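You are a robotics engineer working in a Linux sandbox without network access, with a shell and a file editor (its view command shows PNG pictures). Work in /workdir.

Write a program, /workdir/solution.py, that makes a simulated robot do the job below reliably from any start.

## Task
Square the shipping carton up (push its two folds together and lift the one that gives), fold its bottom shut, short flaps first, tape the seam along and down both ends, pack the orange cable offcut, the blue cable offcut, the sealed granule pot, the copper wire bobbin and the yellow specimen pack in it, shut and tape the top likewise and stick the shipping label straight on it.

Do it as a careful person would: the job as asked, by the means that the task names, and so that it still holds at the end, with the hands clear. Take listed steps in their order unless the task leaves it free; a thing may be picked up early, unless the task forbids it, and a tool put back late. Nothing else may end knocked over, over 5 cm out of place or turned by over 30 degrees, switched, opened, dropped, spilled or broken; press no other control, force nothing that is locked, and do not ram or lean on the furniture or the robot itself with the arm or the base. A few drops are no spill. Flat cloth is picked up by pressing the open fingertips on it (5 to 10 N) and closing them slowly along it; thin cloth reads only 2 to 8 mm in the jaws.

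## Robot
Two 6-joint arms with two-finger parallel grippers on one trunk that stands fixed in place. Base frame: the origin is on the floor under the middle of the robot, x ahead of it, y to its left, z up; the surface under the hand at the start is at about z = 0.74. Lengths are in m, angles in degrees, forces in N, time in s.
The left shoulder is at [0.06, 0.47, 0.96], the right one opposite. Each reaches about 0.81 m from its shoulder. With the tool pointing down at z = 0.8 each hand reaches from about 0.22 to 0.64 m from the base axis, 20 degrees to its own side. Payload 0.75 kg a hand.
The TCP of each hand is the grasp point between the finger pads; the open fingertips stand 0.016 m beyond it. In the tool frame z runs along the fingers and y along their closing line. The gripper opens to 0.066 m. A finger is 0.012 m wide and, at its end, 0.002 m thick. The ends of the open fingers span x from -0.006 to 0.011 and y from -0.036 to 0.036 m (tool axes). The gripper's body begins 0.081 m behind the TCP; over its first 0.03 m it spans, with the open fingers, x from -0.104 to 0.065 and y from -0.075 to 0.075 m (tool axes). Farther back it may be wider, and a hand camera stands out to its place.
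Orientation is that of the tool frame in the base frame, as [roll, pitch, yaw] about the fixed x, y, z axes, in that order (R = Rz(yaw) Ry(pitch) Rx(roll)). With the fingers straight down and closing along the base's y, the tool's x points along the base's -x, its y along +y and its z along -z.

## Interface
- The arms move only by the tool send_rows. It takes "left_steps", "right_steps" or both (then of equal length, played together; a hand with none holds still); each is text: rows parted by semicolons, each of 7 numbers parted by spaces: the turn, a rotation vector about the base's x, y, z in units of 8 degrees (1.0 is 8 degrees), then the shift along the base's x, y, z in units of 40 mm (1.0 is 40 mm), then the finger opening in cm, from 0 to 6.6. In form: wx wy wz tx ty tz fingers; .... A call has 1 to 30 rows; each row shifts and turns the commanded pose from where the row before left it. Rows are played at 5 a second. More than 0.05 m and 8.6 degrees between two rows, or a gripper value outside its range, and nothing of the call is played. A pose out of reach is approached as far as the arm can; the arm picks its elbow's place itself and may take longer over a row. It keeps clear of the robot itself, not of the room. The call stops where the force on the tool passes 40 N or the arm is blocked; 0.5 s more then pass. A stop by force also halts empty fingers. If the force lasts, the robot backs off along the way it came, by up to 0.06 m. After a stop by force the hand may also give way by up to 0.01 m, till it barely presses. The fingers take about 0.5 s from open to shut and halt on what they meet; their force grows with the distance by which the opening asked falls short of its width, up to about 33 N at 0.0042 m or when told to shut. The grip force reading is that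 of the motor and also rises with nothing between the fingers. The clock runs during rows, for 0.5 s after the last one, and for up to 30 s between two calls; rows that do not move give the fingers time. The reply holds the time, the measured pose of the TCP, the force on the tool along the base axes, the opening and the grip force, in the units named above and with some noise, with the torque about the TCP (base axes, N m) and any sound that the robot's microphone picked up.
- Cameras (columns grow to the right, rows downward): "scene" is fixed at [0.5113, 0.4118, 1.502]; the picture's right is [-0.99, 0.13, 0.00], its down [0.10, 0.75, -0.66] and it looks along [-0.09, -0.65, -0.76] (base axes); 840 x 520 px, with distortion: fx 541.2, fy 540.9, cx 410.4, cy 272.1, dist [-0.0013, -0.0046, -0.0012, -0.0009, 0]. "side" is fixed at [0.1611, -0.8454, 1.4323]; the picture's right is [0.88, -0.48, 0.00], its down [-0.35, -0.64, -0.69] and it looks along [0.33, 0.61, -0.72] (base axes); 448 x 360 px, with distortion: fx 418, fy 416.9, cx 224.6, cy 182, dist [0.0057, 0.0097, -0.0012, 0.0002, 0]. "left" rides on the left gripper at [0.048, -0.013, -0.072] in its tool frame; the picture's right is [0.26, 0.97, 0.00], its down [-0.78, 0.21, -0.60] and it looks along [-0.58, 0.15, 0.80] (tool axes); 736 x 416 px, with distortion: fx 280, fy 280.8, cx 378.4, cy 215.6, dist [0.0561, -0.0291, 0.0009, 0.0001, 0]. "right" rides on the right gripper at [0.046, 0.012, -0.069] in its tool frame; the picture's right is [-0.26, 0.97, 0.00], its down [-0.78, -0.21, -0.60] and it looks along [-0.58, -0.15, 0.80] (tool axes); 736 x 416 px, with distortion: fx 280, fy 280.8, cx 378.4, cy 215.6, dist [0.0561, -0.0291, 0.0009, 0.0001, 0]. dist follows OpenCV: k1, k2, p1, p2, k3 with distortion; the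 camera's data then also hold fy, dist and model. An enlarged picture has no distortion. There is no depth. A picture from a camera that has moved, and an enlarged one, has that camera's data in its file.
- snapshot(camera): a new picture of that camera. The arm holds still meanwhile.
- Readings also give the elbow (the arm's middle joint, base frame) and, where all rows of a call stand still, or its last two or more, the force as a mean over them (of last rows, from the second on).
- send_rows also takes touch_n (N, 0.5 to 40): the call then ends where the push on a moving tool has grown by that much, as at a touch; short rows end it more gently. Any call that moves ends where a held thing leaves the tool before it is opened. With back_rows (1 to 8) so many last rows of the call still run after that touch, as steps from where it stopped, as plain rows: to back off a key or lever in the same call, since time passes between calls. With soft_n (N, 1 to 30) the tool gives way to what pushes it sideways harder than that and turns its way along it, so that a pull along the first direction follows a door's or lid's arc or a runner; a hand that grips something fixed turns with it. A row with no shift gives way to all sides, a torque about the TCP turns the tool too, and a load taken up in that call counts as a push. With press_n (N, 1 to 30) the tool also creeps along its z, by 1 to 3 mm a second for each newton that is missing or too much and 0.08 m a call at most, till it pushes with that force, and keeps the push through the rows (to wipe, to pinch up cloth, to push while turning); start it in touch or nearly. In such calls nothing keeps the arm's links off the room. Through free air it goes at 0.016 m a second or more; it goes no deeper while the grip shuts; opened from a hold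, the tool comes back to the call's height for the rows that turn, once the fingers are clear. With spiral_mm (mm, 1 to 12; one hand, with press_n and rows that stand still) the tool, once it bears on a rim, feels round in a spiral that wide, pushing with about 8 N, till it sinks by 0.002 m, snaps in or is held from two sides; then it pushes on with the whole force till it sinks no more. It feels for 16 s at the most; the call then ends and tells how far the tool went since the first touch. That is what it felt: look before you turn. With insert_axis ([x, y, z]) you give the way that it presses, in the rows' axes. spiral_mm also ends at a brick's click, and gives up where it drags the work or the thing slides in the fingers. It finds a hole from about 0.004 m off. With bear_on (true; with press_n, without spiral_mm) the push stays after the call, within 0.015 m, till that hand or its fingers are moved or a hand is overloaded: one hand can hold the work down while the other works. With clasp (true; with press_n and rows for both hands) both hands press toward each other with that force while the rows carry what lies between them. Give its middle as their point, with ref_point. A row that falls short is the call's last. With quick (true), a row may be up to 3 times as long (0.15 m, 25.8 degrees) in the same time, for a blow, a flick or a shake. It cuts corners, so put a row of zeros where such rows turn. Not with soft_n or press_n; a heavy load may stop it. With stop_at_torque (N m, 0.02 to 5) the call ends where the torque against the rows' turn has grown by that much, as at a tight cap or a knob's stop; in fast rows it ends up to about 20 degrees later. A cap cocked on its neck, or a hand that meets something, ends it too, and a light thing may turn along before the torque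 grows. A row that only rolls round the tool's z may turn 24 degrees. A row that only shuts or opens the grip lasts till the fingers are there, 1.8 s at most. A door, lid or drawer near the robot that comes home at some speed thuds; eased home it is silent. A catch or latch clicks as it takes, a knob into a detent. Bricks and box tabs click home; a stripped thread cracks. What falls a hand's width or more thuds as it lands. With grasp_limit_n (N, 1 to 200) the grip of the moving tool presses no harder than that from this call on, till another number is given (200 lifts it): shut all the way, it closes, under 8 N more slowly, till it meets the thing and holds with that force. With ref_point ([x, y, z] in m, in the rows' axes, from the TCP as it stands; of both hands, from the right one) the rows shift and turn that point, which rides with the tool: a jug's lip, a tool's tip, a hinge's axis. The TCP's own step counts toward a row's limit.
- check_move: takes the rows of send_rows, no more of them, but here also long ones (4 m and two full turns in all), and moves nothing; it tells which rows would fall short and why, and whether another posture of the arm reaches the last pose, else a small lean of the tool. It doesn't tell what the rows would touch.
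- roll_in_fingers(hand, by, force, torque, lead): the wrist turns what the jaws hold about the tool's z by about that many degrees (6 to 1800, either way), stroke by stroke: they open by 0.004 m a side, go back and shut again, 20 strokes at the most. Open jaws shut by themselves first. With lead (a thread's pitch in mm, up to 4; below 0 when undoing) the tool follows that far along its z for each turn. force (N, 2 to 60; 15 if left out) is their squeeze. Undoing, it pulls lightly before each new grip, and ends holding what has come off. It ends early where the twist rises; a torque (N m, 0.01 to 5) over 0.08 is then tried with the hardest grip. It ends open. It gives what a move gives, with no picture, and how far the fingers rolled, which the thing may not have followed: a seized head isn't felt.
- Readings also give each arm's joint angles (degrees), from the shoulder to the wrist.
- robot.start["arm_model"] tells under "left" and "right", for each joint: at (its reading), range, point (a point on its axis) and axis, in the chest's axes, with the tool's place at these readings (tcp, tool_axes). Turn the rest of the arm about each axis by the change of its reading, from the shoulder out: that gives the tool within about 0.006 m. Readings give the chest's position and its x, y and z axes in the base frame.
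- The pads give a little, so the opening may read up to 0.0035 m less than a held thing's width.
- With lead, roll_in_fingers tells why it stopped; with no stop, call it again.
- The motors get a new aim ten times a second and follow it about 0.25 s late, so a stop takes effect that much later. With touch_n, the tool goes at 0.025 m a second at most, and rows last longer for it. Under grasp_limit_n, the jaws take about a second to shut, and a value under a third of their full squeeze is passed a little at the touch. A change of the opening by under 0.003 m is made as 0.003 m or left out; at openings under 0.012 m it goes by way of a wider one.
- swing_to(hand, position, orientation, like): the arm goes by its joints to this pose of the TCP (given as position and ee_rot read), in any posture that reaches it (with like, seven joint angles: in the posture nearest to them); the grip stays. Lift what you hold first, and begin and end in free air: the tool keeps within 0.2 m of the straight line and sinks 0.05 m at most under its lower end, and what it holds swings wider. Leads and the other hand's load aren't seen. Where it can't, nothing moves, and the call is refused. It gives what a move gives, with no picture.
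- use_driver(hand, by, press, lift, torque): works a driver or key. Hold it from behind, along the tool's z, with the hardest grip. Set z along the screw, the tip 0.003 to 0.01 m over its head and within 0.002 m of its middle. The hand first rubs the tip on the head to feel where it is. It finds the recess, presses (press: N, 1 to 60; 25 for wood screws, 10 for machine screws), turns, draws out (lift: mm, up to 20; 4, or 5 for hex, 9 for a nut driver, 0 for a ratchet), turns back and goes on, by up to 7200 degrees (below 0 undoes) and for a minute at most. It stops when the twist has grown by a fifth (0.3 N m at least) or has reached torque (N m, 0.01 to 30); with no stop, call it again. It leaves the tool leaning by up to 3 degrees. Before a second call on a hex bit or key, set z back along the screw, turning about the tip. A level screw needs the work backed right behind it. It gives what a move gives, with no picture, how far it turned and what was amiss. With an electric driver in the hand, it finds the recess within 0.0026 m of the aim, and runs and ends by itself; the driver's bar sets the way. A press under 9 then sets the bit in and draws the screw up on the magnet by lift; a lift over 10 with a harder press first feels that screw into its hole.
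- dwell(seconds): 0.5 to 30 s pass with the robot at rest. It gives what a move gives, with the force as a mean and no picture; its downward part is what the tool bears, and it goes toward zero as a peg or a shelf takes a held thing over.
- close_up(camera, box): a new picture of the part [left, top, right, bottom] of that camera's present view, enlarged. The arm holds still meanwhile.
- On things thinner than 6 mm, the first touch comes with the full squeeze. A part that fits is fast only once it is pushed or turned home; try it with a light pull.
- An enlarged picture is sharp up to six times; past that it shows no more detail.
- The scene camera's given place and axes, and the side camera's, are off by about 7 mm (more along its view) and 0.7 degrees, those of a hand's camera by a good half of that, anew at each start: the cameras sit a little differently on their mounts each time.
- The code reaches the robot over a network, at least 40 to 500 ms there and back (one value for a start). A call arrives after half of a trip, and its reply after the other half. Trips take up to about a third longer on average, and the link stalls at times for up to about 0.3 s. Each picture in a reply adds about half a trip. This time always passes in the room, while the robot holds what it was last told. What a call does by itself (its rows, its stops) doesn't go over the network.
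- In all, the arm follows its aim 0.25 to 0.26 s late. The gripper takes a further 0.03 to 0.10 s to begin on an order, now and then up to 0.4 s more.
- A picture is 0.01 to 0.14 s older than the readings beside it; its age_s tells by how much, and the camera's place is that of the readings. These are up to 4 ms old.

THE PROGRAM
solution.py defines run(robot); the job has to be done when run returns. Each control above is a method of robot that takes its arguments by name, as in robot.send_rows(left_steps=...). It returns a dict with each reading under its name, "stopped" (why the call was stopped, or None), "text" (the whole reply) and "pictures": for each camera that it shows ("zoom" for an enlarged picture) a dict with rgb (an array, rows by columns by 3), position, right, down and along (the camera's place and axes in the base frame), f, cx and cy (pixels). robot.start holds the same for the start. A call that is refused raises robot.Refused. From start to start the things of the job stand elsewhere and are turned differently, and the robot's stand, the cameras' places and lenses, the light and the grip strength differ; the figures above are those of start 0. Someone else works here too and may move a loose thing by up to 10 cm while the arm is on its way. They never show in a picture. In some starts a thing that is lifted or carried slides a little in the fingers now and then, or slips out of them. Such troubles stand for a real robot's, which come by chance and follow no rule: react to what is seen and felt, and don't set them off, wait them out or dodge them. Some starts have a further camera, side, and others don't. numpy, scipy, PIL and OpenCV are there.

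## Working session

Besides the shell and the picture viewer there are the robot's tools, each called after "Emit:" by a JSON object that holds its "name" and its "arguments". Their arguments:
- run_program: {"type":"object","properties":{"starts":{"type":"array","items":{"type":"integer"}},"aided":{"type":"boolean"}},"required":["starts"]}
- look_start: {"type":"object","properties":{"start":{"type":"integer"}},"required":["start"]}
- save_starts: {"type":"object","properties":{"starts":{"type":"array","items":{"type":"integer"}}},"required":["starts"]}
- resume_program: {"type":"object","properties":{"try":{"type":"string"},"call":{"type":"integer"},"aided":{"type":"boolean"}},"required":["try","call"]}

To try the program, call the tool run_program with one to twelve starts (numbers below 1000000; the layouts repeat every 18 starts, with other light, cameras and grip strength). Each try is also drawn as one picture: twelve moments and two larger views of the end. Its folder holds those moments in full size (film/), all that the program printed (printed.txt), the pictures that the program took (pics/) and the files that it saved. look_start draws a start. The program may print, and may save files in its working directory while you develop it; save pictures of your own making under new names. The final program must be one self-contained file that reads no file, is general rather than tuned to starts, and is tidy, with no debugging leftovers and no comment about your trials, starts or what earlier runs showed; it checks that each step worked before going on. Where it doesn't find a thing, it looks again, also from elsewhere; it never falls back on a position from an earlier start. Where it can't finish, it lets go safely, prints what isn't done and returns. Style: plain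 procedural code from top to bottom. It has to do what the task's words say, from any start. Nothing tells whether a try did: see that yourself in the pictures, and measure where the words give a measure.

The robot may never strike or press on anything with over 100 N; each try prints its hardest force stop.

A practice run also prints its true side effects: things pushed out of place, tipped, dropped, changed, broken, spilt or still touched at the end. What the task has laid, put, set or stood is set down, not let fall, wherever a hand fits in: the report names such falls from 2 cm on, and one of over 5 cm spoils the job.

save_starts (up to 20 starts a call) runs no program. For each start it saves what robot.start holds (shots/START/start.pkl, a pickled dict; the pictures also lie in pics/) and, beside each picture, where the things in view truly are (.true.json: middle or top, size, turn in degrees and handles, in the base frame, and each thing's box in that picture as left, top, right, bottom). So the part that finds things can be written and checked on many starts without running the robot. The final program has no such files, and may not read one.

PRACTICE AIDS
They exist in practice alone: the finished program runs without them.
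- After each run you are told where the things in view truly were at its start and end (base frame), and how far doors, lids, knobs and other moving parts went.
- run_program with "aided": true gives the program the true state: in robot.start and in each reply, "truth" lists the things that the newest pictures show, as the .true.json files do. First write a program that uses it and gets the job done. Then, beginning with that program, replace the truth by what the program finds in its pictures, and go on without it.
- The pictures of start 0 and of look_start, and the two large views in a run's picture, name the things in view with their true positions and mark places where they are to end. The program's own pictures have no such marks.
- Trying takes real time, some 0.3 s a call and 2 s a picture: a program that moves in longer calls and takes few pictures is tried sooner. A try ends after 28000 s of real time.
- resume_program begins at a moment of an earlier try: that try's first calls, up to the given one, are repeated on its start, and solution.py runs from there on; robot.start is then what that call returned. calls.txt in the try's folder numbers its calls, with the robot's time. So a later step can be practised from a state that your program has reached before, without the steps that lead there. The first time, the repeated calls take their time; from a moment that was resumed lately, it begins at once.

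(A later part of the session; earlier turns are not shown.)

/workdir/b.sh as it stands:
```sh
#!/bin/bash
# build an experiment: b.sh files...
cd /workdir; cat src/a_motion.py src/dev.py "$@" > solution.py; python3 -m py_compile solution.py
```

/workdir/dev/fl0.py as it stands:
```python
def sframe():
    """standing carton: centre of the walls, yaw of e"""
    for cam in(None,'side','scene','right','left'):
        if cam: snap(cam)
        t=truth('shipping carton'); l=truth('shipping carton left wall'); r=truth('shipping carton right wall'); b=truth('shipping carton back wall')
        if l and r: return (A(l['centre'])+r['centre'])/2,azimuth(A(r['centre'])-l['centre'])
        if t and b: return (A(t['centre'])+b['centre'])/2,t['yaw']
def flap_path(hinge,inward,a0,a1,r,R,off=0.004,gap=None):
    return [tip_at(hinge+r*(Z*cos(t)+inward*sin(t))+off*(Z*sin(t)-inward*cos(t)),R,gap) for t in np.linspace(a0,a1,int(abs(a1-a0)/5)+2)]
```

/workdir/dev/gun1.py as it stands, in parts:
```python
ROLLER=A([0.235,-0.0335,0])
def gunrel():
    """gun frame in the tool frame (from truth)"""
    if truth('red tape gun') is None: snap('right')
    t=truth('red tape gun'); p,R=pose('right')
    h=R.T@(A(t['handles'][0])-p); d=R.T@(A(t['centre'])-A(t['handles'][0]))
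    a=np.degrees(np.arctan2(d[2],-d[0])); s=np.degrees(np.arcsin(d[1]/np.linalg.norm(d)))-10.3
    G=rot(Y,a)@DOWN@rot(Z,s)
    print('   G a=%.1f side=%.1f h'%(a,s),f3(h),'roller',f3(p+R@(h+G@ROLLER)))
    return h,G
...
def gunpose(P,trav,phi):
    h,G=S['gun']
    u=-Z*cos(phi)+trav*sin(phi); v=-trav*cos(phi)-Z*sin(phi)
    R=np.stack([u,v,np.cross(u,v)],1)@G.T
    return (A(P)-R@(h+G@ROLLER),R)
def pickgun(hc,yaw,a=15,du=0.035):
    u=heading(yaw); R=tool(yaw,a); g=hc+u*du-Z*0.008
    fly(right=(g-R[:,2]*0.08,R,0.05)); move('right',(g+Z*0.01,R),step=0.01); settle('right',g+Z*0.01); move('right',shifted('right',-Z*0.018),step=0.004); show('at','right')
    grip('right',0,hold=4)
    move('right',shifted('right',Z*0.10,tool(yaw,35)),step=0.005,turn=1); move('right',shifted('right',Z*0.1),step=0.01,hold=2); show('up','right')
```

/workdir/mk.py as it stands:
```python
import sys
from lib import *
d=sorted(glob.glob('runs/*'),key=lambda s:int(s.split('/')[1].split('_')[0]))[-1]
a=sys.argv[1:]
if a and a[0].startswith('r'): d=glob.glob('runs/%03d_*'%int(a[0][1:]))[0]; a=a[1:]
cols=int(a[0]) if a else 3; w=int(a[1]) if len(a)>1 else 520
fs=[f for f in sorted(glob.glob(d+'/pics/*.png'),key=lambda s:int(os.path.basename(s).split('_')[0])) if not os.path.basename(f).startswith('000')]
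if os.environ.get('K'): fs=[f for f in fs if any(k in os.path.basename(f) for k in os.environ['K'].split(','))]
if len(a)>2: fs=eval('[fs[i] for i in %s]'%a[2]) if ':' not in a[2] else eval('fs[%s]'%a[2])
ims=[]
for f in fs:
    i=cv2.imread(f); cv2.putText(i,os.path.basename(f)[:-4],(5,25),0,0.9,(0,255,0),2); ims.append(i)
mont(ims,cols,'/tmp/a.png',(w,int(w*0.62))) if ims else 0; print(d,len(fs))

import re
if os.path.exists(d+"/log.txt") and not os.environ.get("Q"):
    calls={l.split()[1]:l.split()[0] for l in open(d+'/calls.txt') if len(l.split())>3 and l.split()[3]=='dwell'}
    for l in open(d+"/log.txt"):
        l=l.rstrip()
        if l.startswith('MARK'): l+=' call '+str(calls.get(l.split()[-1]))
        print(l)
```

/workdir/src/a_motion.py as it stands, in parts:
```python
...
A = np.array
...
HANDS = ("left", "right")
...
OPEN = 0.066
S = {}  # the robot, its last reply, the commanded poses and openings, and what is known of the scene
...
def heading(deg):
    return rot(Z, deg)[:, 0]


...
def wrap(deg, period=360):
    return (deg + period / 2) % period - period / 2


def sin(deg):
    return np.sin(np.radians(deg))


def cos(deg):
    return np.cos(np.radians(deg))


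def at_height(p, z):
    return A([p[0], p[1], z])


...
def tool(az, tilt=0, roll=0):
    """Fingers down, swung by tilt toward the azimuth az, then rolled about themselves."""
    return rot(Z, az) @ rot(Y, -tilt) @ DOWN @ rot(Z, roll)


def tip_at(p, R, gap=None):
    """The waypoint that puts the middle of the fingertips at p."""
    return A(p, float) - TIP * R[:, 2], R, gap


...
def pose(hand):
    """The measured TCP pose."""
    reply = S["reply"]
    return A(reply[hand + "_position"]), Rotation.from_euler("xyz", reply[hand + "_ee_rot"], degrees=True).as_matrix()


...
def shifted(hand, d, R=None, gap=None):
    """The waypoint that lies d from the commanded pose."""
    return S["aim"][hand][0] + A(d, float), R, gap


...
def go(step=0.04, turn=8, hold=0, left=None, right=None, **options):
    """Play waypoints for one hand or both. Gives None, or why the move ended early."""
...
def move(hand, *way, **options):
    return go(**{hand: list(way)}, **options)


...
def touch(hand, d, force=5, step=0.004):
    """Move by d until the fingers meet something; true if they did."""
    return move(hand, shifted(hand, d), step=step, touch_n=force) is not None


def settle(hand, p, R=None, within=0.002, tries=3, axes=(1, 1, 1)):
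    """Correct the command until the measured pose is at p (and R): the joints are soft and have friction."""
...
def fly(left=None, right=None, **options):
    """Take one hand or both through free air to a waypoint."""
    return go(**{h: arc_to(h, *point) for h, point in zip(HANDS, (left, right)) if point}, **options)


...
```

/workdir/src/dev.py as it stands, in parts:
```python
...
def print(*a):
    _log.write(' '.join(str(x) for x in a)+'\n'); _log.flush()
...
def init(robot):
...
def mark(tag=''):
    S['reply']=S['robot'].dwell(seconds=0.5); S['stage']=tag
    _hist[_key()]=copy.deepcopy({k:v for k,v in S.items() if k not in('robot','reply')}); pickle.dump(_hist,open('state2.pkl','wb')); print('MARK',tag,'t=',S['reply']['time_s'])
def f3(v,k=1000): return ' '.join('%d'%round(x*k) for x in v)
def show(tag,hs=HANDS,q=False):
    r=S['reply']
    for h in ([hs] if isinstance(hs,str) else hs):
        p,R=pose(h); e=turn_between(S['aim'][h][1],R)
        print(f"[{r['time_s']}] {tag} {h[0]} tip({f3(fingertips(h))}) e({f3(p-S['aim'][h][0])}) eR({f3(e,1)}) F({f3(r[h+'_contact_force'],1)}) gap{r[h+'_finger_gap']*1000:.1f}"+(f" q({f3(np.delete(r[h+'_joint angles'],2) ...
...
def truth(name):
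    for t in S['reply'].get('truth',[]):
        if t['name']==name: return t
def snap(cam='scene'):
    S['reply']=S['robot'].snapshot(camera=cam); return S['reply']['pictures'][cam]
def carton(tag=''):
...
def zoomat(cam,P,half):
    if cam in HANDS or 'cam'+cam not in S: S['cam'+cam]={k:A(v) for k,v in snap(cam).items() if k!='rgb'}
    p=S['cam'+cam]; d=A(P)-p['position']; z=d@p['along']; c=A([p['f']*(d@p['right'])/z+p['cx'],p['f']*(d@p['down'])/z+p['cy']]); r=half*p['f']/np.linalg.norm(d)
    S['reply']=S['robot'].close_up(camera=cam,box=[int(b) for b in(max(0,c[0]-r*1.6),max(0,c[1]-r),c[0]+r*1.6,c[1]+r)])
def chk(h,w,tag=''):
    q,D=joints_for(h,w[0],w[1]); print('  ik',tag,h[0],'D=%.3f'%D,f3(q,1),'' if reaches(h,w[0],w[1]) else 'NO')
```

View /tmp/a.png

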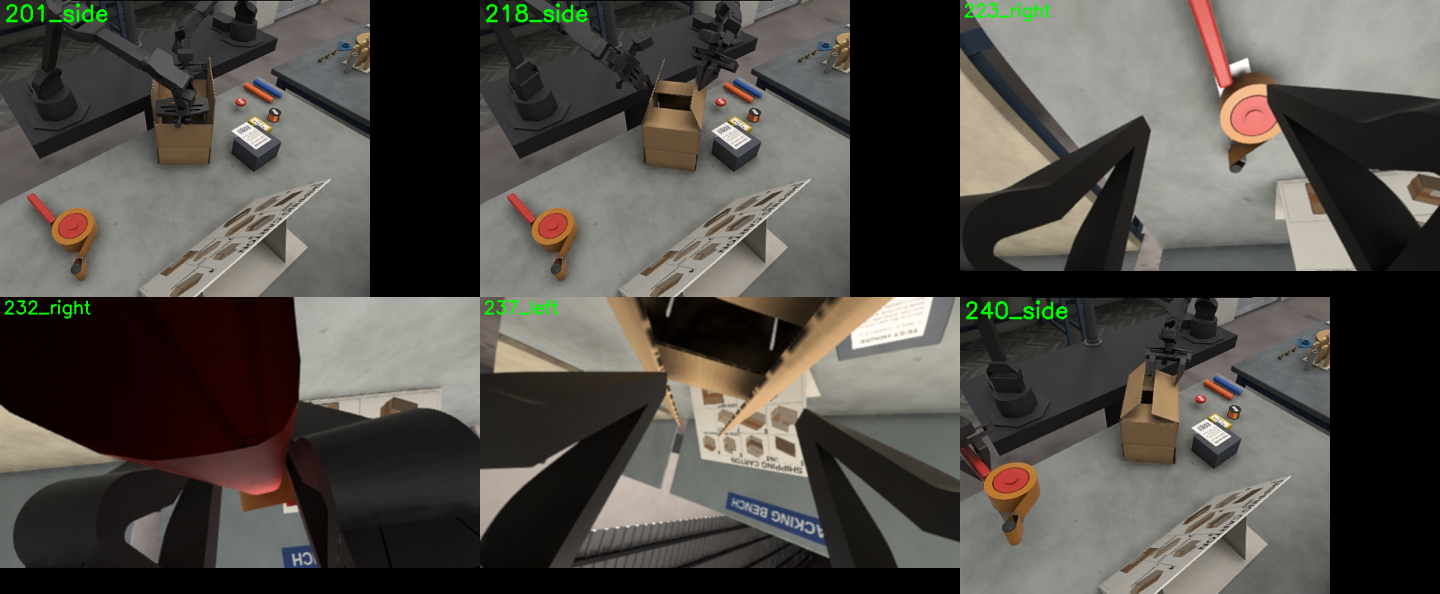

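```bash
cd /workdir; python3 - <<'EOF'
s=open('dev/gun1.py').read()
s=s.replace("settle('right',g+Z*0.01); move('right',shifted('right',-Z*0.018),step=0.004); show('at','right')","settle('right',g+Z*0.01); touch('right',-Z*0.04); show('table','right'); move('right',shifted('right',Z*0.010),step=0.004); show('at','right')")
open('dev/gun1.py','w').write(s)
EOF
cat > dev/w0.py <<'EOF'
def box():
    c,a=sframe(); a=wrap(a+50,180)-50; return at_height(c,0),a
def two_flaps(c,out,reach,z,tools,a0,a1,r):
    return {h:[tip_at(c+Z*z+out*s*reach+r*(Z*cos(t)-out*s*sin(t))+0.004*(Z*sin(t)+out*s*cos(t)),tools(h,t),0) for t in np.linspace(a0,a1,int(abs(a1-a0)/5)+2)] for h,s in(('right',1),('left',-1))}
def fold_pair(c,out,reach,z,tools,angles,hold,r=0.062):
    p=two_flaps(c,out,reach,z,tools,angles[0],angles[0]+5,r)
    for h in HANDS: chk(h,p[h][0]); chk(h,two_flaps(c,out,reach,z,tools,85,angles[-1],r)[h][-1])
    fly(**{h:(p[h][0][0]+Z*0.05,*p[h][0][1:]) for h in HANDS}); go(**{h:p[h][:1] for h in HANDS},step=0.02)
    for h in HANDS: settle(h,p[h][0][0])
    for a0,a1 in zip(angles,angles[1:]):
        why=go(**two_flaps(c,out,reach,z,tools,a0,a1,r)); show(a1); carton()
        if why: break
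    S['reply']=S['robot'].dwell(seconds=hold); carton('held')
    go(**two_flaps(c,out,reach,z,tools,a1,60 if a1>120 else 25,r)); go(**{h:[shifted(h,Z*0.07+out*s*0.04)] for h,s in(('right',1),('left',-1))}); carton('off')
EOF
cat > dev/e22.py <<'EOF'
def run(robot):
    init(robot); snap('side')
    c,a=box(); print(c,a)
    fold_pair(c,heading(a),0.12,0.923,lambda h,t:tool(a,np.interp(t,(100,145),(36,18))) if h=='left' else tool(a+180,np.interp(t,(90,140),(18,12))),(40,135,155),8); mark('shorts')
    c,a=box(); print(c,a)
    go(left=[shifted('left',Z*0.04+Y*0.06)],right=[shifted('right',Z*0.04-Y*0.06)])
    fold_pair(c,heading(a-90),0.0865,0.927,lambda h,t:tool(-85,48) if h=='left' else tool(80,40),(-25,30,60,105),5,0.066); mark('longs')
    fly(right=(A([0.38,-0.66,0.97]),tool(0),0.066)); snap('right'); t=truth('red tape gun')
    pickgun(A(t['handles'][0]),t['yaw']); S['gun']=gunrel()
    c,a=box(); top=at_height(c,0.929); e=heading(a)
    RL=tool(a,48); w=tip_at(top-e*0.06+Z*0.08,RL,OPEN); chk('left',w); fly(left=w); settle('left',w[0]); snap('left')
    move('left',tip_at(top-e*0.06-Z*0.028,RL),step=0.005,hold=1); show('hold','left'); carton(); snap('side'); snap('left'); mark('holding')
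EOF
./b.sh dev/fl0.py dev/gun1.py dev/w0.py dev/e22.py
```

```text
(no output)
```

Emit:
{"name": "resume_program", "arguments": {"try": "029_start14", "call": 160, "aided": true}}

```text
start 14: the program ran to its end; ended at 493 s after 47 calls; force stops 0; side effects: ship carton back bottom is still touched; ship carton front bottom is still touched; ship gun is still touched; picture: runs/030_start14/film.png
truly, at the start (base frame, m): shipping carton middle [0.44, -0.215, 0.742], turned -90.0 degrees; orange cable offcut middle [0.375, -0.04, 0.754], turned 0.0 degrees; shipping carton inside top [0.395, -0.215, 0.828], turned -90.0 degrees; blue cable offcut middle [0.375, 0.02, 0.752], turned 0.0 degrees; sealed granule pot middle [0.378, 0.122, 0.76], turned 159.0 degrees; copper wire bobbin middle [0.504, 0.208, 0.758], turned 161.0 degrees; yellow specimen pack middle [0.51, 0.115, 0.754], turned -90.0 degrees; shipping label middle [0.56, 0.0, 0.815], turned -90.0 degrees; shipping carton front bottom flap middle [0.346, -0.215, 0.742], turned to 0.0 degrees (shut 90.0, open 0.0); shipping carton left bottom flap middle [0.35, -0.18, 0.749], turned to 0.0 degrees (shut 90.0, open 0.0); shipping carton back bottom flap middle [0.346, -0.385, 0.752], turned to 0.0 degrees (shut 90.0, open 0.0); shipping carton left wall middle [0.44, -0.18, 0.749], turned to 2.0 degrees (shut 90.0, open 0.0); shipping carton back wall middle [0.44, -0.385, 0.752], turned to 178.0 degrees (shut 90.0, open 0.0); shipping carton right bottom flap middle [0.35, -0.42, 0.745], turned to -0.0 degrees (shut 90.0, open 0.0); shipping carton right wall middle [0.44, -0.42, 0.745], turned to 2.0 degrees (shut 90.0, open 0.0); shipping carton front top flap middle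 [0.534, -0.215, 0.742], turned to 0.0 degrees (shut 90.0, open 0.0)
truly, at the end (base frame, m): shipping carton middle [0.33, -0.218, 0.876], turned -36.0 degrees; orange cable offcut middle [0.359, 0.279, 0.754], turned 1.0 degrees; shipping carton inside top [0.381, -0.147, 0.921], turned -36.0 degrees; blue cable offcut middle [0.36, 0.339, 0.752], turned 0.0 degrees; sealed granule pot middle [0.377, 0.148, 0.76], turned 165.0 degrees; copper wire bobbin middle [0.504, 0.208, 0.758], turned 161.0 degrees; yellow specimen pack middle [0.51, 0.115, 0.754], turned -90.0 degrees; shipping label middle [0.56, 0.0, 0.815], turned -90.0 degrees; shipping carton left bottom flap middle [0.318, -0.105, 0.923], turned to 90.7 degrees (shut 90.0, open 0.0); shipping carton back bottom flap middle [0.411, -0.116, 0.927], turned to 90.3 degrees (shut 90.0, open 0.0); shipping carton front bottom flap middle [0.355, -0.183, 0.927], turned to 90.1 degrees (shut 90.0, open 0.0); red tape gun middle [0.464, -0.634, 0.963], turned 12.0 degrees; shipping carton left wall middle [0.284, -0.078, 0.876], turned to 87.7 degrees (shut 90.0, open 0.0); shipping carton back wall middle [0.436, -0.08, 0.876], turned to 92.3 degrees (shut 90.0, open 0.0); shipping carton right bottom flap middle [0.448, -0.194, 0.921], turned to 92.7 degrees (shut 90.0, open 0.0); shipping carton back top flap middle [0.436, -0.081, 0.783], turned to 1.1 degrees (shut 90.0, open 0.0)
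truly, parts that move: shipping carton front bottom flap turns from 90 (shut) to 0 (open) degrees: 0 at the start, -1.3 to 90.3 on the way, 90.1 at the end; shipping carton left bottom flap turns from 90 (shut) to 0 (open) degrees: 0 at the start, 0 to 149.6 on the way, 90.7 at the end; shipping carton back bottom flap turns from 90 (shut) to 0 (open) degrees: 0 at the start, 0 to 90.4 on the way, 90.3 at the end; shipping carton left wall turns from 90 (shut) to 0 (open) degrees: 2 at the start, 2 to 89.7 on the way, 87.7 at the end; shipping carton back wall turns from 90 (shut) to 0 (open) degrees: 178 at the start, 90.3 to 178 on the way, 92.3 at the end; shipping carton right bottom flap turns from 90 (shut) to 0 (open) degrees: -0 at the start, -0 to 152.4 on the way, 92.7 at the end; shipping carton right wall turns from 90 (shut) to 0 (open) degrees: 2 at the start, 2 to 89.7 on the way, 87.7 at the end; shipping carton front top flap turns from 90 (shut) to 0 (open) degrees: 0 at the start, -3.1 to 0 on the way, -3.1 at the end
```

```bash
cd /workdir; python3 mk.py 3 480 2:
```

```text
runs/030_start14 3
resumed 029_start14 0.0004 shorts
[ 0.381 -0.149  0.   ] -36.682350755893594
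  ik  l D=0.550 -73 34 61 24 57 -44
  ik  l D=0.572 -70 48 50 11 67 -36
  ik  r D=0.544 28 29 63 16 95 -115
  ik  r D=0.506 29 32 78 11 75 -117
[407.9] 135 l tip(328 -106 896) e(5 -1 14) eR(1 0 0) F(-6 16 2) gap0.0
[407.9] 135 r tip(439 -193 883) e(-1 -1 1) eR(0 0 0) F(0 1 2) gap0.0
   T  C(327 -216 876) yaw-37 tilt90 W=89 fb=-1 lb=125 rb=138
[409.8] 155 l tip(320 -96 874) e(11 -1 5) eR(2 0 0) F(10 -20 8) gap0.0
[409.8] 155 r tip(446 -200 866) e(-7 3 -2) eR(0 1 0) F(-14 -1 0) gap0.0
   T  C(330 -219 876) yaw-36 tilt90 W=90 lb=150 rb=152 lt=4
   T held C(331 -218 876) yaw-36 tilt90 W=90 lb=150 rb=152 lt=4
   T off C(332 -219 876) yaw-36 tilt90 W=90 fb=-1 lb=91 rb=93 lt=4
MARK shorts t= 425.6 call 174
[ 0.3835 -0.149   0.    ] -36.16547683446393
  ik  l D=0.552 -44 37 60 -39 51 58
  ik  l D=0.556 -54 45 58 -37 39 53
  ik  r D=0.311 21 -17 129 43 53 -81
  ik  r D=0.352 30 5 120 52 39 -87
[438.7] 30 l tip(438 -92 994) e(21 11 8) eR(2 -1 2) F(-6 17 0) gap0.0
[438.7] 30 r tip(347 -203 983) e(-3 -8 -3) eR(-1 1 0) F(-9 -9 1) gap0.0
   T  C(334 -211 876) yaw-39 tilt90 W=89 bb=16 fb=17 lb=91 rb=93
[440.9] 60 l tip(422 -117 978) e(20 7 15) eR(1 -1 1) F(0 8 6) gap0.0
[440.9] 60 r tip(365 -181 965) e(0 -7 2) eR(-1 0 0) F(-8 -7 5) gap0.0
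   T  C(334 -211 876) yaw-39 tilt90 W=88 bb=46 fb=51 lb=91 rb=93
[443.8] 105 l tip(404 -135 938) e(7 -3 25) eR(0 -1 1) F(5 -6 11) gap0.0
[443.8] 105 r tip(376 -167 935) e(5 0 21) eR(1 -2 -1) F(-2 -6 22) gap0.0
   T  C(336 -207 876) yaw-39 tilt90 W=88 bb=90 fb=90 lb=91 rb=93 ft=-3
   T held C(336 -207 876) yaw-39 tilt90 W=88 bb=90 fb=90 lb=91 rb=93 ft=-3
   T off C(336 -208 876) yaw-39 tilt90 W=88 bb=52 fb=53 lb=91 rb=93 bt=2
MARK longs t= 456.0 call 188
[467.1] table r tip(409 -658 743) e(-4 0 0) eR(0 1 0) F(-3 1 2) gap49.7
[468.3] at r tip(406 -655 743) e(-7 3 -9) eR(1 2 0) F(-1 1 -6) gap49.8
[477.9] up r tip(414 -657 939) e(-4 0 -15) eR(1 3 0) F(0 0 -11) gap21.7
   G a=35.6 side=1.3 h 21 -5 -27 roller 612 -656 949
  ik  l D=0.536 -71 30 67 34 45 -49
[491.3] hold l tip(353 -112 936) e(7 -8 34) eR(0 -2 -1) F(0 -2 17) gap65.9
   T  C(330 -218 876) yaw-36 tilt90 W=88 bb=90 fb=90 lb=91 rb=93 lt=4
MARK holding t= 492.8 call 207
```

View /tmp/a.png

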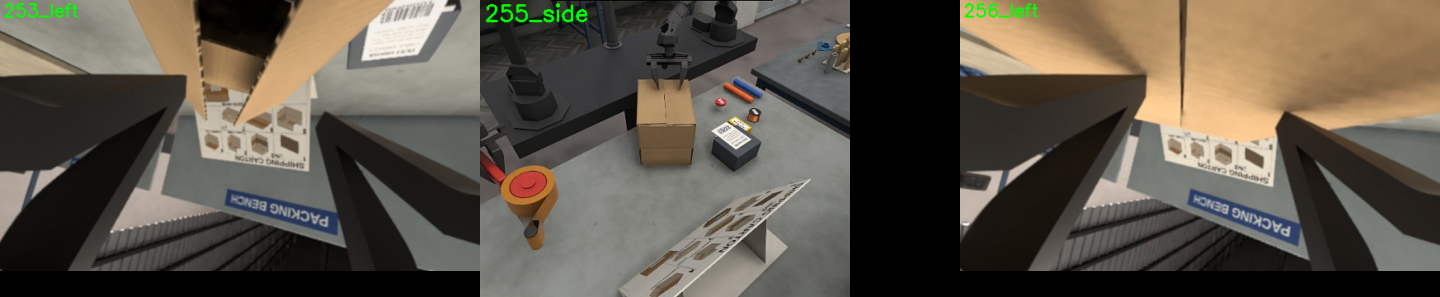

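```bash
cd /workdir
cat > dev/e23.py <<'EOF'
def run(robot):
    init(robot); snap('side')
    c,a=box(); e=heading(a); n=heading(a+90); tr=-e; top=at_height(c,0.929); P=lambda s,h:top+e*s+Z*h
    def where():
        h,G=_gunrel(); p,R=pose('right'); r=p+R@(h+G@ROLLER); c,a=box(); d=r-at_height(c,0.929); u=R@G[:,0]; w=R@G[:,2]
        print('      roller s=%.0f n=%.0f h=%.0f phi=%.0f lean=%.0f skew=%.0f a=%.0f | box'%(d@heading(a)*1e3,d@heading(a+90)*1e3,d[2]*1e3,np.degrees(np.arctan2(u@tr,-u[2])),np.degrees(np.arcsin(w[2])),np.degrees(np.arcsin(w@heading(a))),np.degrees(np.arctan2(G[2,0],-G[0,0]))),f3(c[:2]),'%.0f'%a)
    def roll(tag,s,h,phi,step=0.004,pic=None):
        w=gunpose(P(s,h)+S.get('off',0),tr,phi); why=move('right',w,step=step,turn=2,hold=1); show(tag,'right'); where()
        if pic: zoomat(pic,P(s,0),0.10)
    w=gunpose(P(0.175,0.03),tr,25); chk('right',w); move('right',shifted('right',Z*0.1),step=0.02); fly(right=w,step=0.02,turn=4); snap('side'); S['gun']=gunrel(); snap('left')
    w=gunpose(P(0.165,-0.05),tr,25); move('right',w,step=0.01); settle('right',w[0]); S['off']=S['aim']['right'][0]-w[0]; print(f3(S['off'])); where(); mark('outside')
    roll('wall',0.112,-0.05,25,pic='side'); roll('up',0.112,-0.015,22,pic='side'); roll('edge',0.118,0.003,18); roll('corner',0.105,-0.003,15,pic='side'); roll('top',0.04,-0.010,0,pic='side'); snap('left')
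    move('left',shifted('left',Z*0.05),shifted('left',Z*0.07+n*0.16)); mark('half')
    roll('top2',-0.10,-0.008,-45)
    w=tip_at(P(0.0,0.05)+n*0.05,tool(-80,48),0); chk('left',w); fly(left=(w[0]+n*0.06,*w[1:])); move('left',w); move('left',tip_at(P(0.0,-0.028)+n*0.05,w[1]),step=0.005); show('hold','left'); where(); snap('side'); mark('end')
    roll('corner',-0.125,-0.005,-55); roll('corner2',-0.122,-0.022,-60); roll('wall',-0.115,-0.05,-60); snap('scene'); snap('left'); mark('walled')
def _gunrel():
    global print
    p=print; print=lambda *a:0
    try: return gunrel()
    finally: print=p
EOF
./b.sh dev/fl0.py dev/gun1.py dev/w0.py dev/e23.py
```

```text
(no output)
```

Emit:
{"name": "resume_program", "arguments": {"try": "030_start14", "call": 207, "aided": true}}

```text
start 14: the program crashed; ended at 508 s after 5 calls; force stops 0; side effects: ship carton back bottom is still touched; ship carton front bottom is still touched; ship gun is still touched; picture: runs/031_start14/film.png
truly, at the start (base frame, m): shipping carton middle [0.44, -0.215, 0.742], turned -90.0 degrees; orange cable offcut middle [0.375, -0.04, 0.754], turned 0.0 degrees; shipping carton inside top [0.395, -0.215, 0.828], turned -90.0 degrees; blue cable offcut middle [0.375, 0.02, 0.752], turned 0.0 degrees; sealed granule pot middle [0.378, 0.122, 0.76], turned 159.0 degrees; copper wire bobbin middle [0.504, 0.208, 0.758], turned 161.0 degrees; yellow specimen pack middle [0.51, 0.115, 0.754], turned -90.0 degrees; shipping label middle [0.56, 0.0, 0.815], turned -90.0 degrees; shipping carton front bottom flap middle [0.346, -0.215, 0.742], turned to 0.0 degrees (shut 90.0, open 0.0); shipping carton left bottom flap middle [0.35, -0.18, 0.749], turned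 to 0.0 degrees (shut 90.0, open 0.0); shipping carton back bottom flap middle [0.346, -0.385, 0.752], turned to 0.0 degrees (shut 90.0, open 0.0); shipping carton left wall middle [0.44, -0.18, 0.749], turned to 2.0 degrees (shut 90.0, open 0.0); shipping carton back wall middle [0.44, -0.385, 0.752], turned to 178.0 degrees (shut 90.0, open 0.0); shipping carton right bottom flap middle [0.35, -0.42, 0.745], turned to -0.0 degrees (shut 90.0, open 0.0); shipping carton right wall middle [0.44, -0.42, 0.745], turned to 2.0 degrees (shut 90.0, open 0.0); shipping carton front top flap middle [0.534, -0.215, 0.742], turned to 0.0 degrees (shut 90.0, open 0.0)
truly, at the end (base frame, m): shipping carton middle [0.33, -0.218, 0.876], turned -36.0 degrees; orange cable offcut middle [0.359, 0.279, 0.754], turned 1.0 degrees; shipping carton inside top [0.381, -0.147, 0.921], turned -36.0 degrees; blue cable offcut middle [0.36, 0.339, 0.752], turned 0.0 degrees; sealed granule pot middle [0.377, 0.148, 0.76], turned 165.0 degrees; copper wire bobbin middle [0.504, 0.208, 0.758], turned 161.0 degrees; yellow specimen pack middle [0.51, 0.115, 0.754], turned -90.0 degrees; shipping label middle [0.56, 0.0, 0.815], turned -90.0 degrees; shipping carton left bottom flap middle [0.318, -0.105, 0.923], turned to 90.7 degrees (shut 90.0, open 0.0); shipping carton back bottom flap middle [0.411, -0.116, 0.927], turned to 90.3 degrees (shut 90.0, open 0.0); shipping carton front bottom flap middle [0.355, -0.183, 0.927], turned to 90.2 degrees (shut 90.0, open 0.0); red tape gun middle [0.615, -0.324, 1.046], turned 148.0 degrees; shipping carton left wall middle [0.284, -0.078, 0.876], turned to 87.7 degrees (shut 90.0, open 0.0); shipping carton back wall middle [0.436, -0.08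, 0.876], turned to 92.3 degrees (shut 90.0, open 0.0); shipping carton right bottom flap middle [0.448, -0.194, 0.921], turned to 92.7 degrees (shut 90.0, open 0.0); shipping carton back top flap middle [0.436, -0.081, 0.783], turned to 1.1 degrees (shut 90.0, open 0.0)
truly, parts that move: shipping carton front bottom flap turns from 90 (shut) to 0 (open) degrees: 0 at the start, -1.3 to 90.3 on the way, 90.2 at the end; shipping carton left bottom flap turns from 90 (shut) to 0 (open) degrees: 0 at the start, 0 to 149.6 on the way, 90.7 at the end; shipping carton back bottom flap turns from 90 (shut) to 0 (open) degrees: 0 at the start, 0 to 90.4 on the way, 90.3 at the end; shipping carton left wall turns from 90 (shut) to 0 (open) degrees: 2 at the start, 2 to 89.7 on the way, 87.7 at the end; shipping carton back wall turns from 90 (shut) to 0 (open) degrees: 178 at the start, 90.3 to 178 on the way, 92.3 at the end; shipping carton right bottom flap turns from 90 (shut) to 0 (open) degrees: -0 at the start, -0 to 152.4 on the way, 92.7 at the end; shipping carton right wall turns from 90 (shut) to 0 (open) degrees: 2 at the start, 2 to 89.7 on the way, 87.7 at the end; shipping carton front top flap turns from 90 (shut) to 0 (open) degrees: 0 at the start, -3.1 to 0 on the way, -3.1 at the end
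Traceback (most recent call last):
  File "solution.py", line 336, in run
    w=gunpose(P(0.175,0.03),tr,25); chk('right',w); move('right',shifted('right',Z*0.1),step=0.02); fly(right=w,step=0.02,turn=4); snap('side'); S['gun']=gunrel(); snap('left')
                                                                                                                                                          ~~~~~~^^
  File "solution.py", line 294, in gunrel
    t=truth('red tape gun'); p,R=pose('right')
                                 ~~~~^^^^^^^^^
  File "solution.py", line 105, in pose
    return A(reply[hand + "_position"]), Rotation.from_euler("xyz", reply[hand + "_ee_rot"], degrees=True).as_matrix()
             ~~~~~^^^^^^^^^^^^^^^^^^^^
KeyError: 'right_position'
```

```bash
cd /workdir; python3 mk.py 4 450 1:
```

```text
runs/031_start14 1
resumed 030_start14 0.0003 holding
  ik  r D=0.580 -1 34 45 55 81 140
```

View /tmp/a.png

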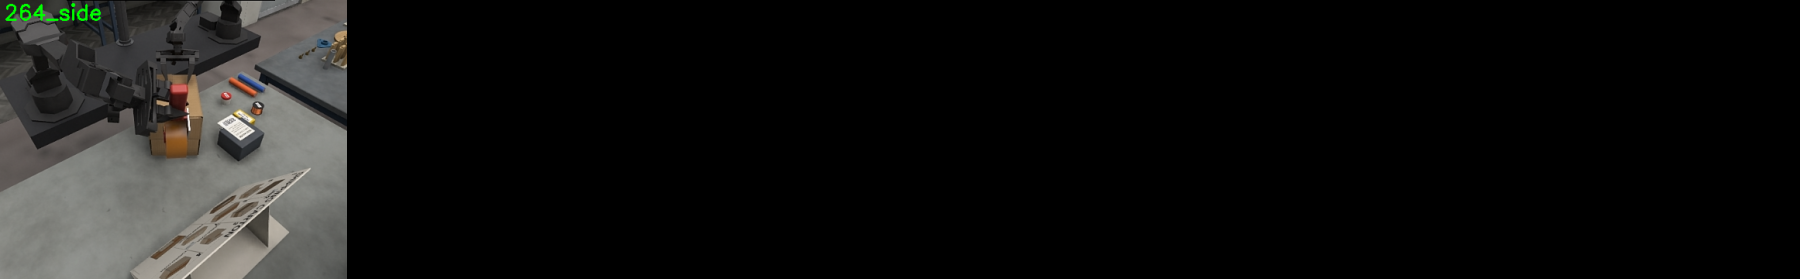

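```bash
cd /workdir; python3 - <<'EOF'
s=open('src/dev.py').read()
s=s.replace("S['reply']=S['robot'].snapshot(camera=cam); return","S['reply']={**S['reply'],**S['robot'].snapshot(camera=cam)}; return")
s=s.replace("S['reply']=S['robot'].close_up(camera=cam,box=[int(b) for b in(max(0,c[0]-r*1.6),max(0,c[1]-r),c[0]+r*1.6,c[1]+r)])","S['reply']={**S['reply'],**S['robot'].close_up(camera=cam,box=[int(b) for b in(max(0,c[0]-r*1.6),max(0,c[1]-r),c[0]+r*1.6,c[1]+r)])}")
open('src/dev.py','w').write(s)
s=open('dev/gun1.py').read()
s=s.replace("    if truth('red tape gun') is None: snap('right')\n","    for cam in('side','right','scene'):\n        if truth('red tape gun') is None: snap(cam)\n")
open('dev/gun1.py','w').write(s)
EOF
./b.sh dev/fl0.py dev/gun1.py dev/w0.py dev/e23.py
```

```text
(no output)
```

Emit:
{"name": "resume_program", "arguments": {"try": "030_start14", "call": 207, "aided": true}}

```text
start 14: the program ran to its end; ended at 559 s after 37 calls; force stops 0; side effects: ship carton back bottom is still touched; ship gun is still touched; picture: runs/032_start14/film.png
truly, at the start (base frame, m): shipping carton middle [0.44, -0.215, 0.742], turned -90.0 degrees; orange cable offcut middle [0.375, -0.04, 0.754], turned 0.0 degrees; shipping carton inside top [0.395, -0.215, 0.828], turned -90.0 degrees; blue cable offcut middle [0.375, 0.02, 0.752], turned 0.0 degrees; sealed granule pot middle [0.378, 0.122, 0.76], turned 159.0 degrees; copper wire bobbin middle [0.504, 0.208, 0.758], turned 161.0 degrees; yellow specimen pack middle [0.51, 0.115, 0.754], turned -90.0 degrees; shipping label middle [0.56, 0.0, 0.815], turned -90.0 degrees; shipping carton front bottom flap middle [0.346, -0.215, 0.742], turned to 0.0 degrees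 (shut 90.0, open 0.0); shipping carton left bottom flap middle [0.35, -0.18, 0.749], turned to 0.0 degrees (shut 90.0, open 0.0); shipping carton back bottom flap middle [0.346, -0.385, 0.752], turned to 0.0 degrees (shut 90.0, open 0.0); shipping carton left wall middle [0.44, -0.18, 0.749], turned to 2.0 degrees (shut 90.0, open 0.0); shipping carton back wall middle [0.44, -0.385, 0.752], turned to 178.0 degrees (shut 90.0, open 0.0); shipping carton right bottom flap middle [0.35, -0.42, 0.745], turned to -0.0 degrees (shut 90.0, open 0.0); shipping carton right wall middle [0.44, -0.42, 0.745], turned to 2.0 degrees (shut 90.0, open 0.0); shipping carton front top flap middle [0.534, -0.215, 0.742], turned to 0.0 degrees (shut 90.0, open 0.0)
truly, at the end (base frame, m): shipping carton middle [0.344, -0.172, 0.876], turned -47.0 degrees; orange cable offcut middle [0.359, 0.279, 0.754], turned 1.0 degrees; shipping carton inside top [0.408, -0.113, 0.921], turned -47.0 degrees; blue cable offcut middle [0.36, 0.339, 0.752], turned 0.0 degrees; sealed granule pot middle [0.377, 0.148, 0.76], turned 165.0 degrees; copper wire bobbin middle [0.504, 0.208, 0.758], turned 161.0 degrees; yellow specimen pack middle [0.51, 0.115, 0.754], turned -90.0 degrees; shipping label middle [0.56, 0.0, 0.815], turned -90.0 degrees; shipping carton back bottom flap middle [0.445, -0.089, 0.927], turned to 90.4 degrees (shut 90.0, open 0.0); shipping carton front bottom flap middle [0.376, -0.143, 0.927], turned to 90.3 degrees (shut 90.0, open 0.0); shipping carton left bottom flap middle [0.356, -0.059, 0.923], turned to 90.7 degrees (shut 90.0, open 0.0); shipping carton right bottom flap middle [0.465, -0.173, 0.921], turned to 92.6 degrees (shut 90.0, open 0.0); red tape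 gun middle [0.371, -0.137, 1.091], turned -30.0 degrees; shipping carton back wall middle [0.477, -0.059, 0.876], turned to 92.3 degrees (shut 90.0, open 0.0); shipping carton right wall middle [0.493, -0.205, 0.876], turned to 87.7 degrees (shut 90.0, open 0.0); shipping carton back top flap middle [0.476, -0.06, 0.783], turned to 0.8 degrees (shut 90.0, open 0.0)
truly, parts that move: shipping carton front bottom flap turns from 90 (shut) to 0 (open) degrees: 0 at the start, 0 to 90.3 on the way, 90.3 at the end; shipping carton left bottom flap turns from 90 (shut) to 0 (open) degrees: 0 at the start, 0 to 90.7 on the way, 90.7 at the end; shipping carton back bottom flap turns from 90 (shut) to 0 (open) degrees: 0 at the start, 0 to 90.4 on the way, 90.4 at the end; shipping carton left wall turns from 90 (shut) to 0 (open) degrees: 2 at the start, 2 to 87.8 on the way, 87.7 at the end; shipping carton back wall turns from 90 (shut) to 0 (open) degrees: 178 at the start, 92.2 to 178 on the way, 92.3 at the end; shipping carton right bottom flap turns from 90 (shut) to 0 (open) degrees: -0 at the start, -0 to 92.7 on the way, 92.6 at the end; shipping carton right wall turns from 90 (shut) to 0 (open) degrees: 2 at the start, 2 to 87.7 on the way, 87.7 at the end; shipping carton front top flap turns from 90 (shut) to 0 (open) degrees: 0 at the start, 0 to 0 on the way, 0 at the end
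```

```bash
cd /workdir; python3 mk.py 4 450 1:
```

```text
runs/032_start14 11
resumed 030_start14 0.0003 holding
  ik  r D=0.580 -1 34 45 55 81 140
   G a=36.0 side=3.2 h 14 -3 -22 roller 531 -264 938
-9 4 36
      roller s=158 n=-9 h=-41 phi=27 lean=2 skew=1 a=36 | box 383 -149 -36
MARK outside t= 515.0 call 218
[518.7] wall r tip(583 -273 1055) e(12 -12 -27) eR(-1 2 0) F(15 -1 -2) gap22.3
      roller s=136 n=-11 h=-53 phi=20 lean=2 skew=-0 a=37 | box 383 -149 -36
[522.1] up r tip(577 -266 1090) e(13 -10 -33) eR(-1 3 1) F(2 -2 -9) gap22.5
      roller s=137 n=-10 h=-22 phi=16 lean=2 skew=0 a=36 | box 383 -149 -36
[524.6] edge r tip(573 -258 1117) e(14 -6 -31) eR(0 4 0) F(1 0 -9) gap22.5
      roller s=136 n=-6 h=2 phi=14 lean=2 skew=0 a=37 | box 383 -149 -36
[526.6] corner r tip(556 -248 1125) e(15 -10 -22) eR(-1 2 0) F(15 0 1) gap22.4
      roller s=132 n=-1 h=5 phi=9 lean=0 skew=-0 a=38 | box 383 -149 -36
[534.3] top r tip(457 -173 1138) e(9 -2 -18) eR(-1 3 0) F(9 4 0) gap21.7
      roller s=38 n=3 h=11 phi=0 lean=-1 skew=0 a=39 | box 383 -149 -36
MARK half t= 537.9 call 232
  STOP right hand out of reach, approached as far as the arm can: row 30 (row 30: joint 6 at its end (1 is at the shoulder); short by 0.006 m and 1.0 degrees
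[544.5] top2 r tip(365 -109 1136) e(0 0 0) eR(0 0 0) F(4 3 2) gap21.7
      roller s=-9 n=-41 h=12 phi=-17 lean=-2 skew=13 a=39 | box 410 -114 -47
  ik  l D=0.556 -52 39 58 -30 43 42
[552.6] hold l tip(422 -120 938) e(9 -11 37) eR(-2 -2 1) F(7 -9 21) gap0.0
      roller s=-12 n=-40 h=12 phi=-17 lean=-2 skew=13 a=39 | box 410 -115 -47
MARK end t= 553.9 call 238
  STOP right hand out of reach, approached as far as the arm can: row 2 (row 2: joint 6 at its end (1 is at the shoulder); short by 0.006 m and 1.0 degrees)
[555.0] corner r tip(362 -108 1135) e(0 0 0) eR(0 0 0) F(4 5 4) gap21.7
      roller s=-14 n=-42 h=12 phi=-17 lean=-1 skew=13 a=39 | box 410 -115 -47
  STOP right hand out of reach, approached as far as the arm can: row 2 (row 2: joint 6 at its end (1 is at the shoulder); short by 0.005 m and 1.0 degrees)
[556.0] corner2 r tip(361 -107 1135) e(0 0 0) eR(0 0 0) F(4 5 5) gap21.7
      roller s=-12 n=-39 h=12 phi=-19 lean=-2 skew=14 a=40 | box 410 -115 -47
  STOP right hand out of reach, approached as far as the arm can: row 2 (row 2: joint 6 at its end (1 is at the shoulder); short by 0.005 m and 1.0 degrees)
[557.0] wall r tip(359 -105 1134) e(0 0 0) eR(0 0 0) F(5 4 5) gap21.7
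      roller s=-14 n=-40 h=12 phi=-19 lean=-2 skew=14 a=39 | box 410 -115 -47
MARK walled t= 558.6 call 244
```

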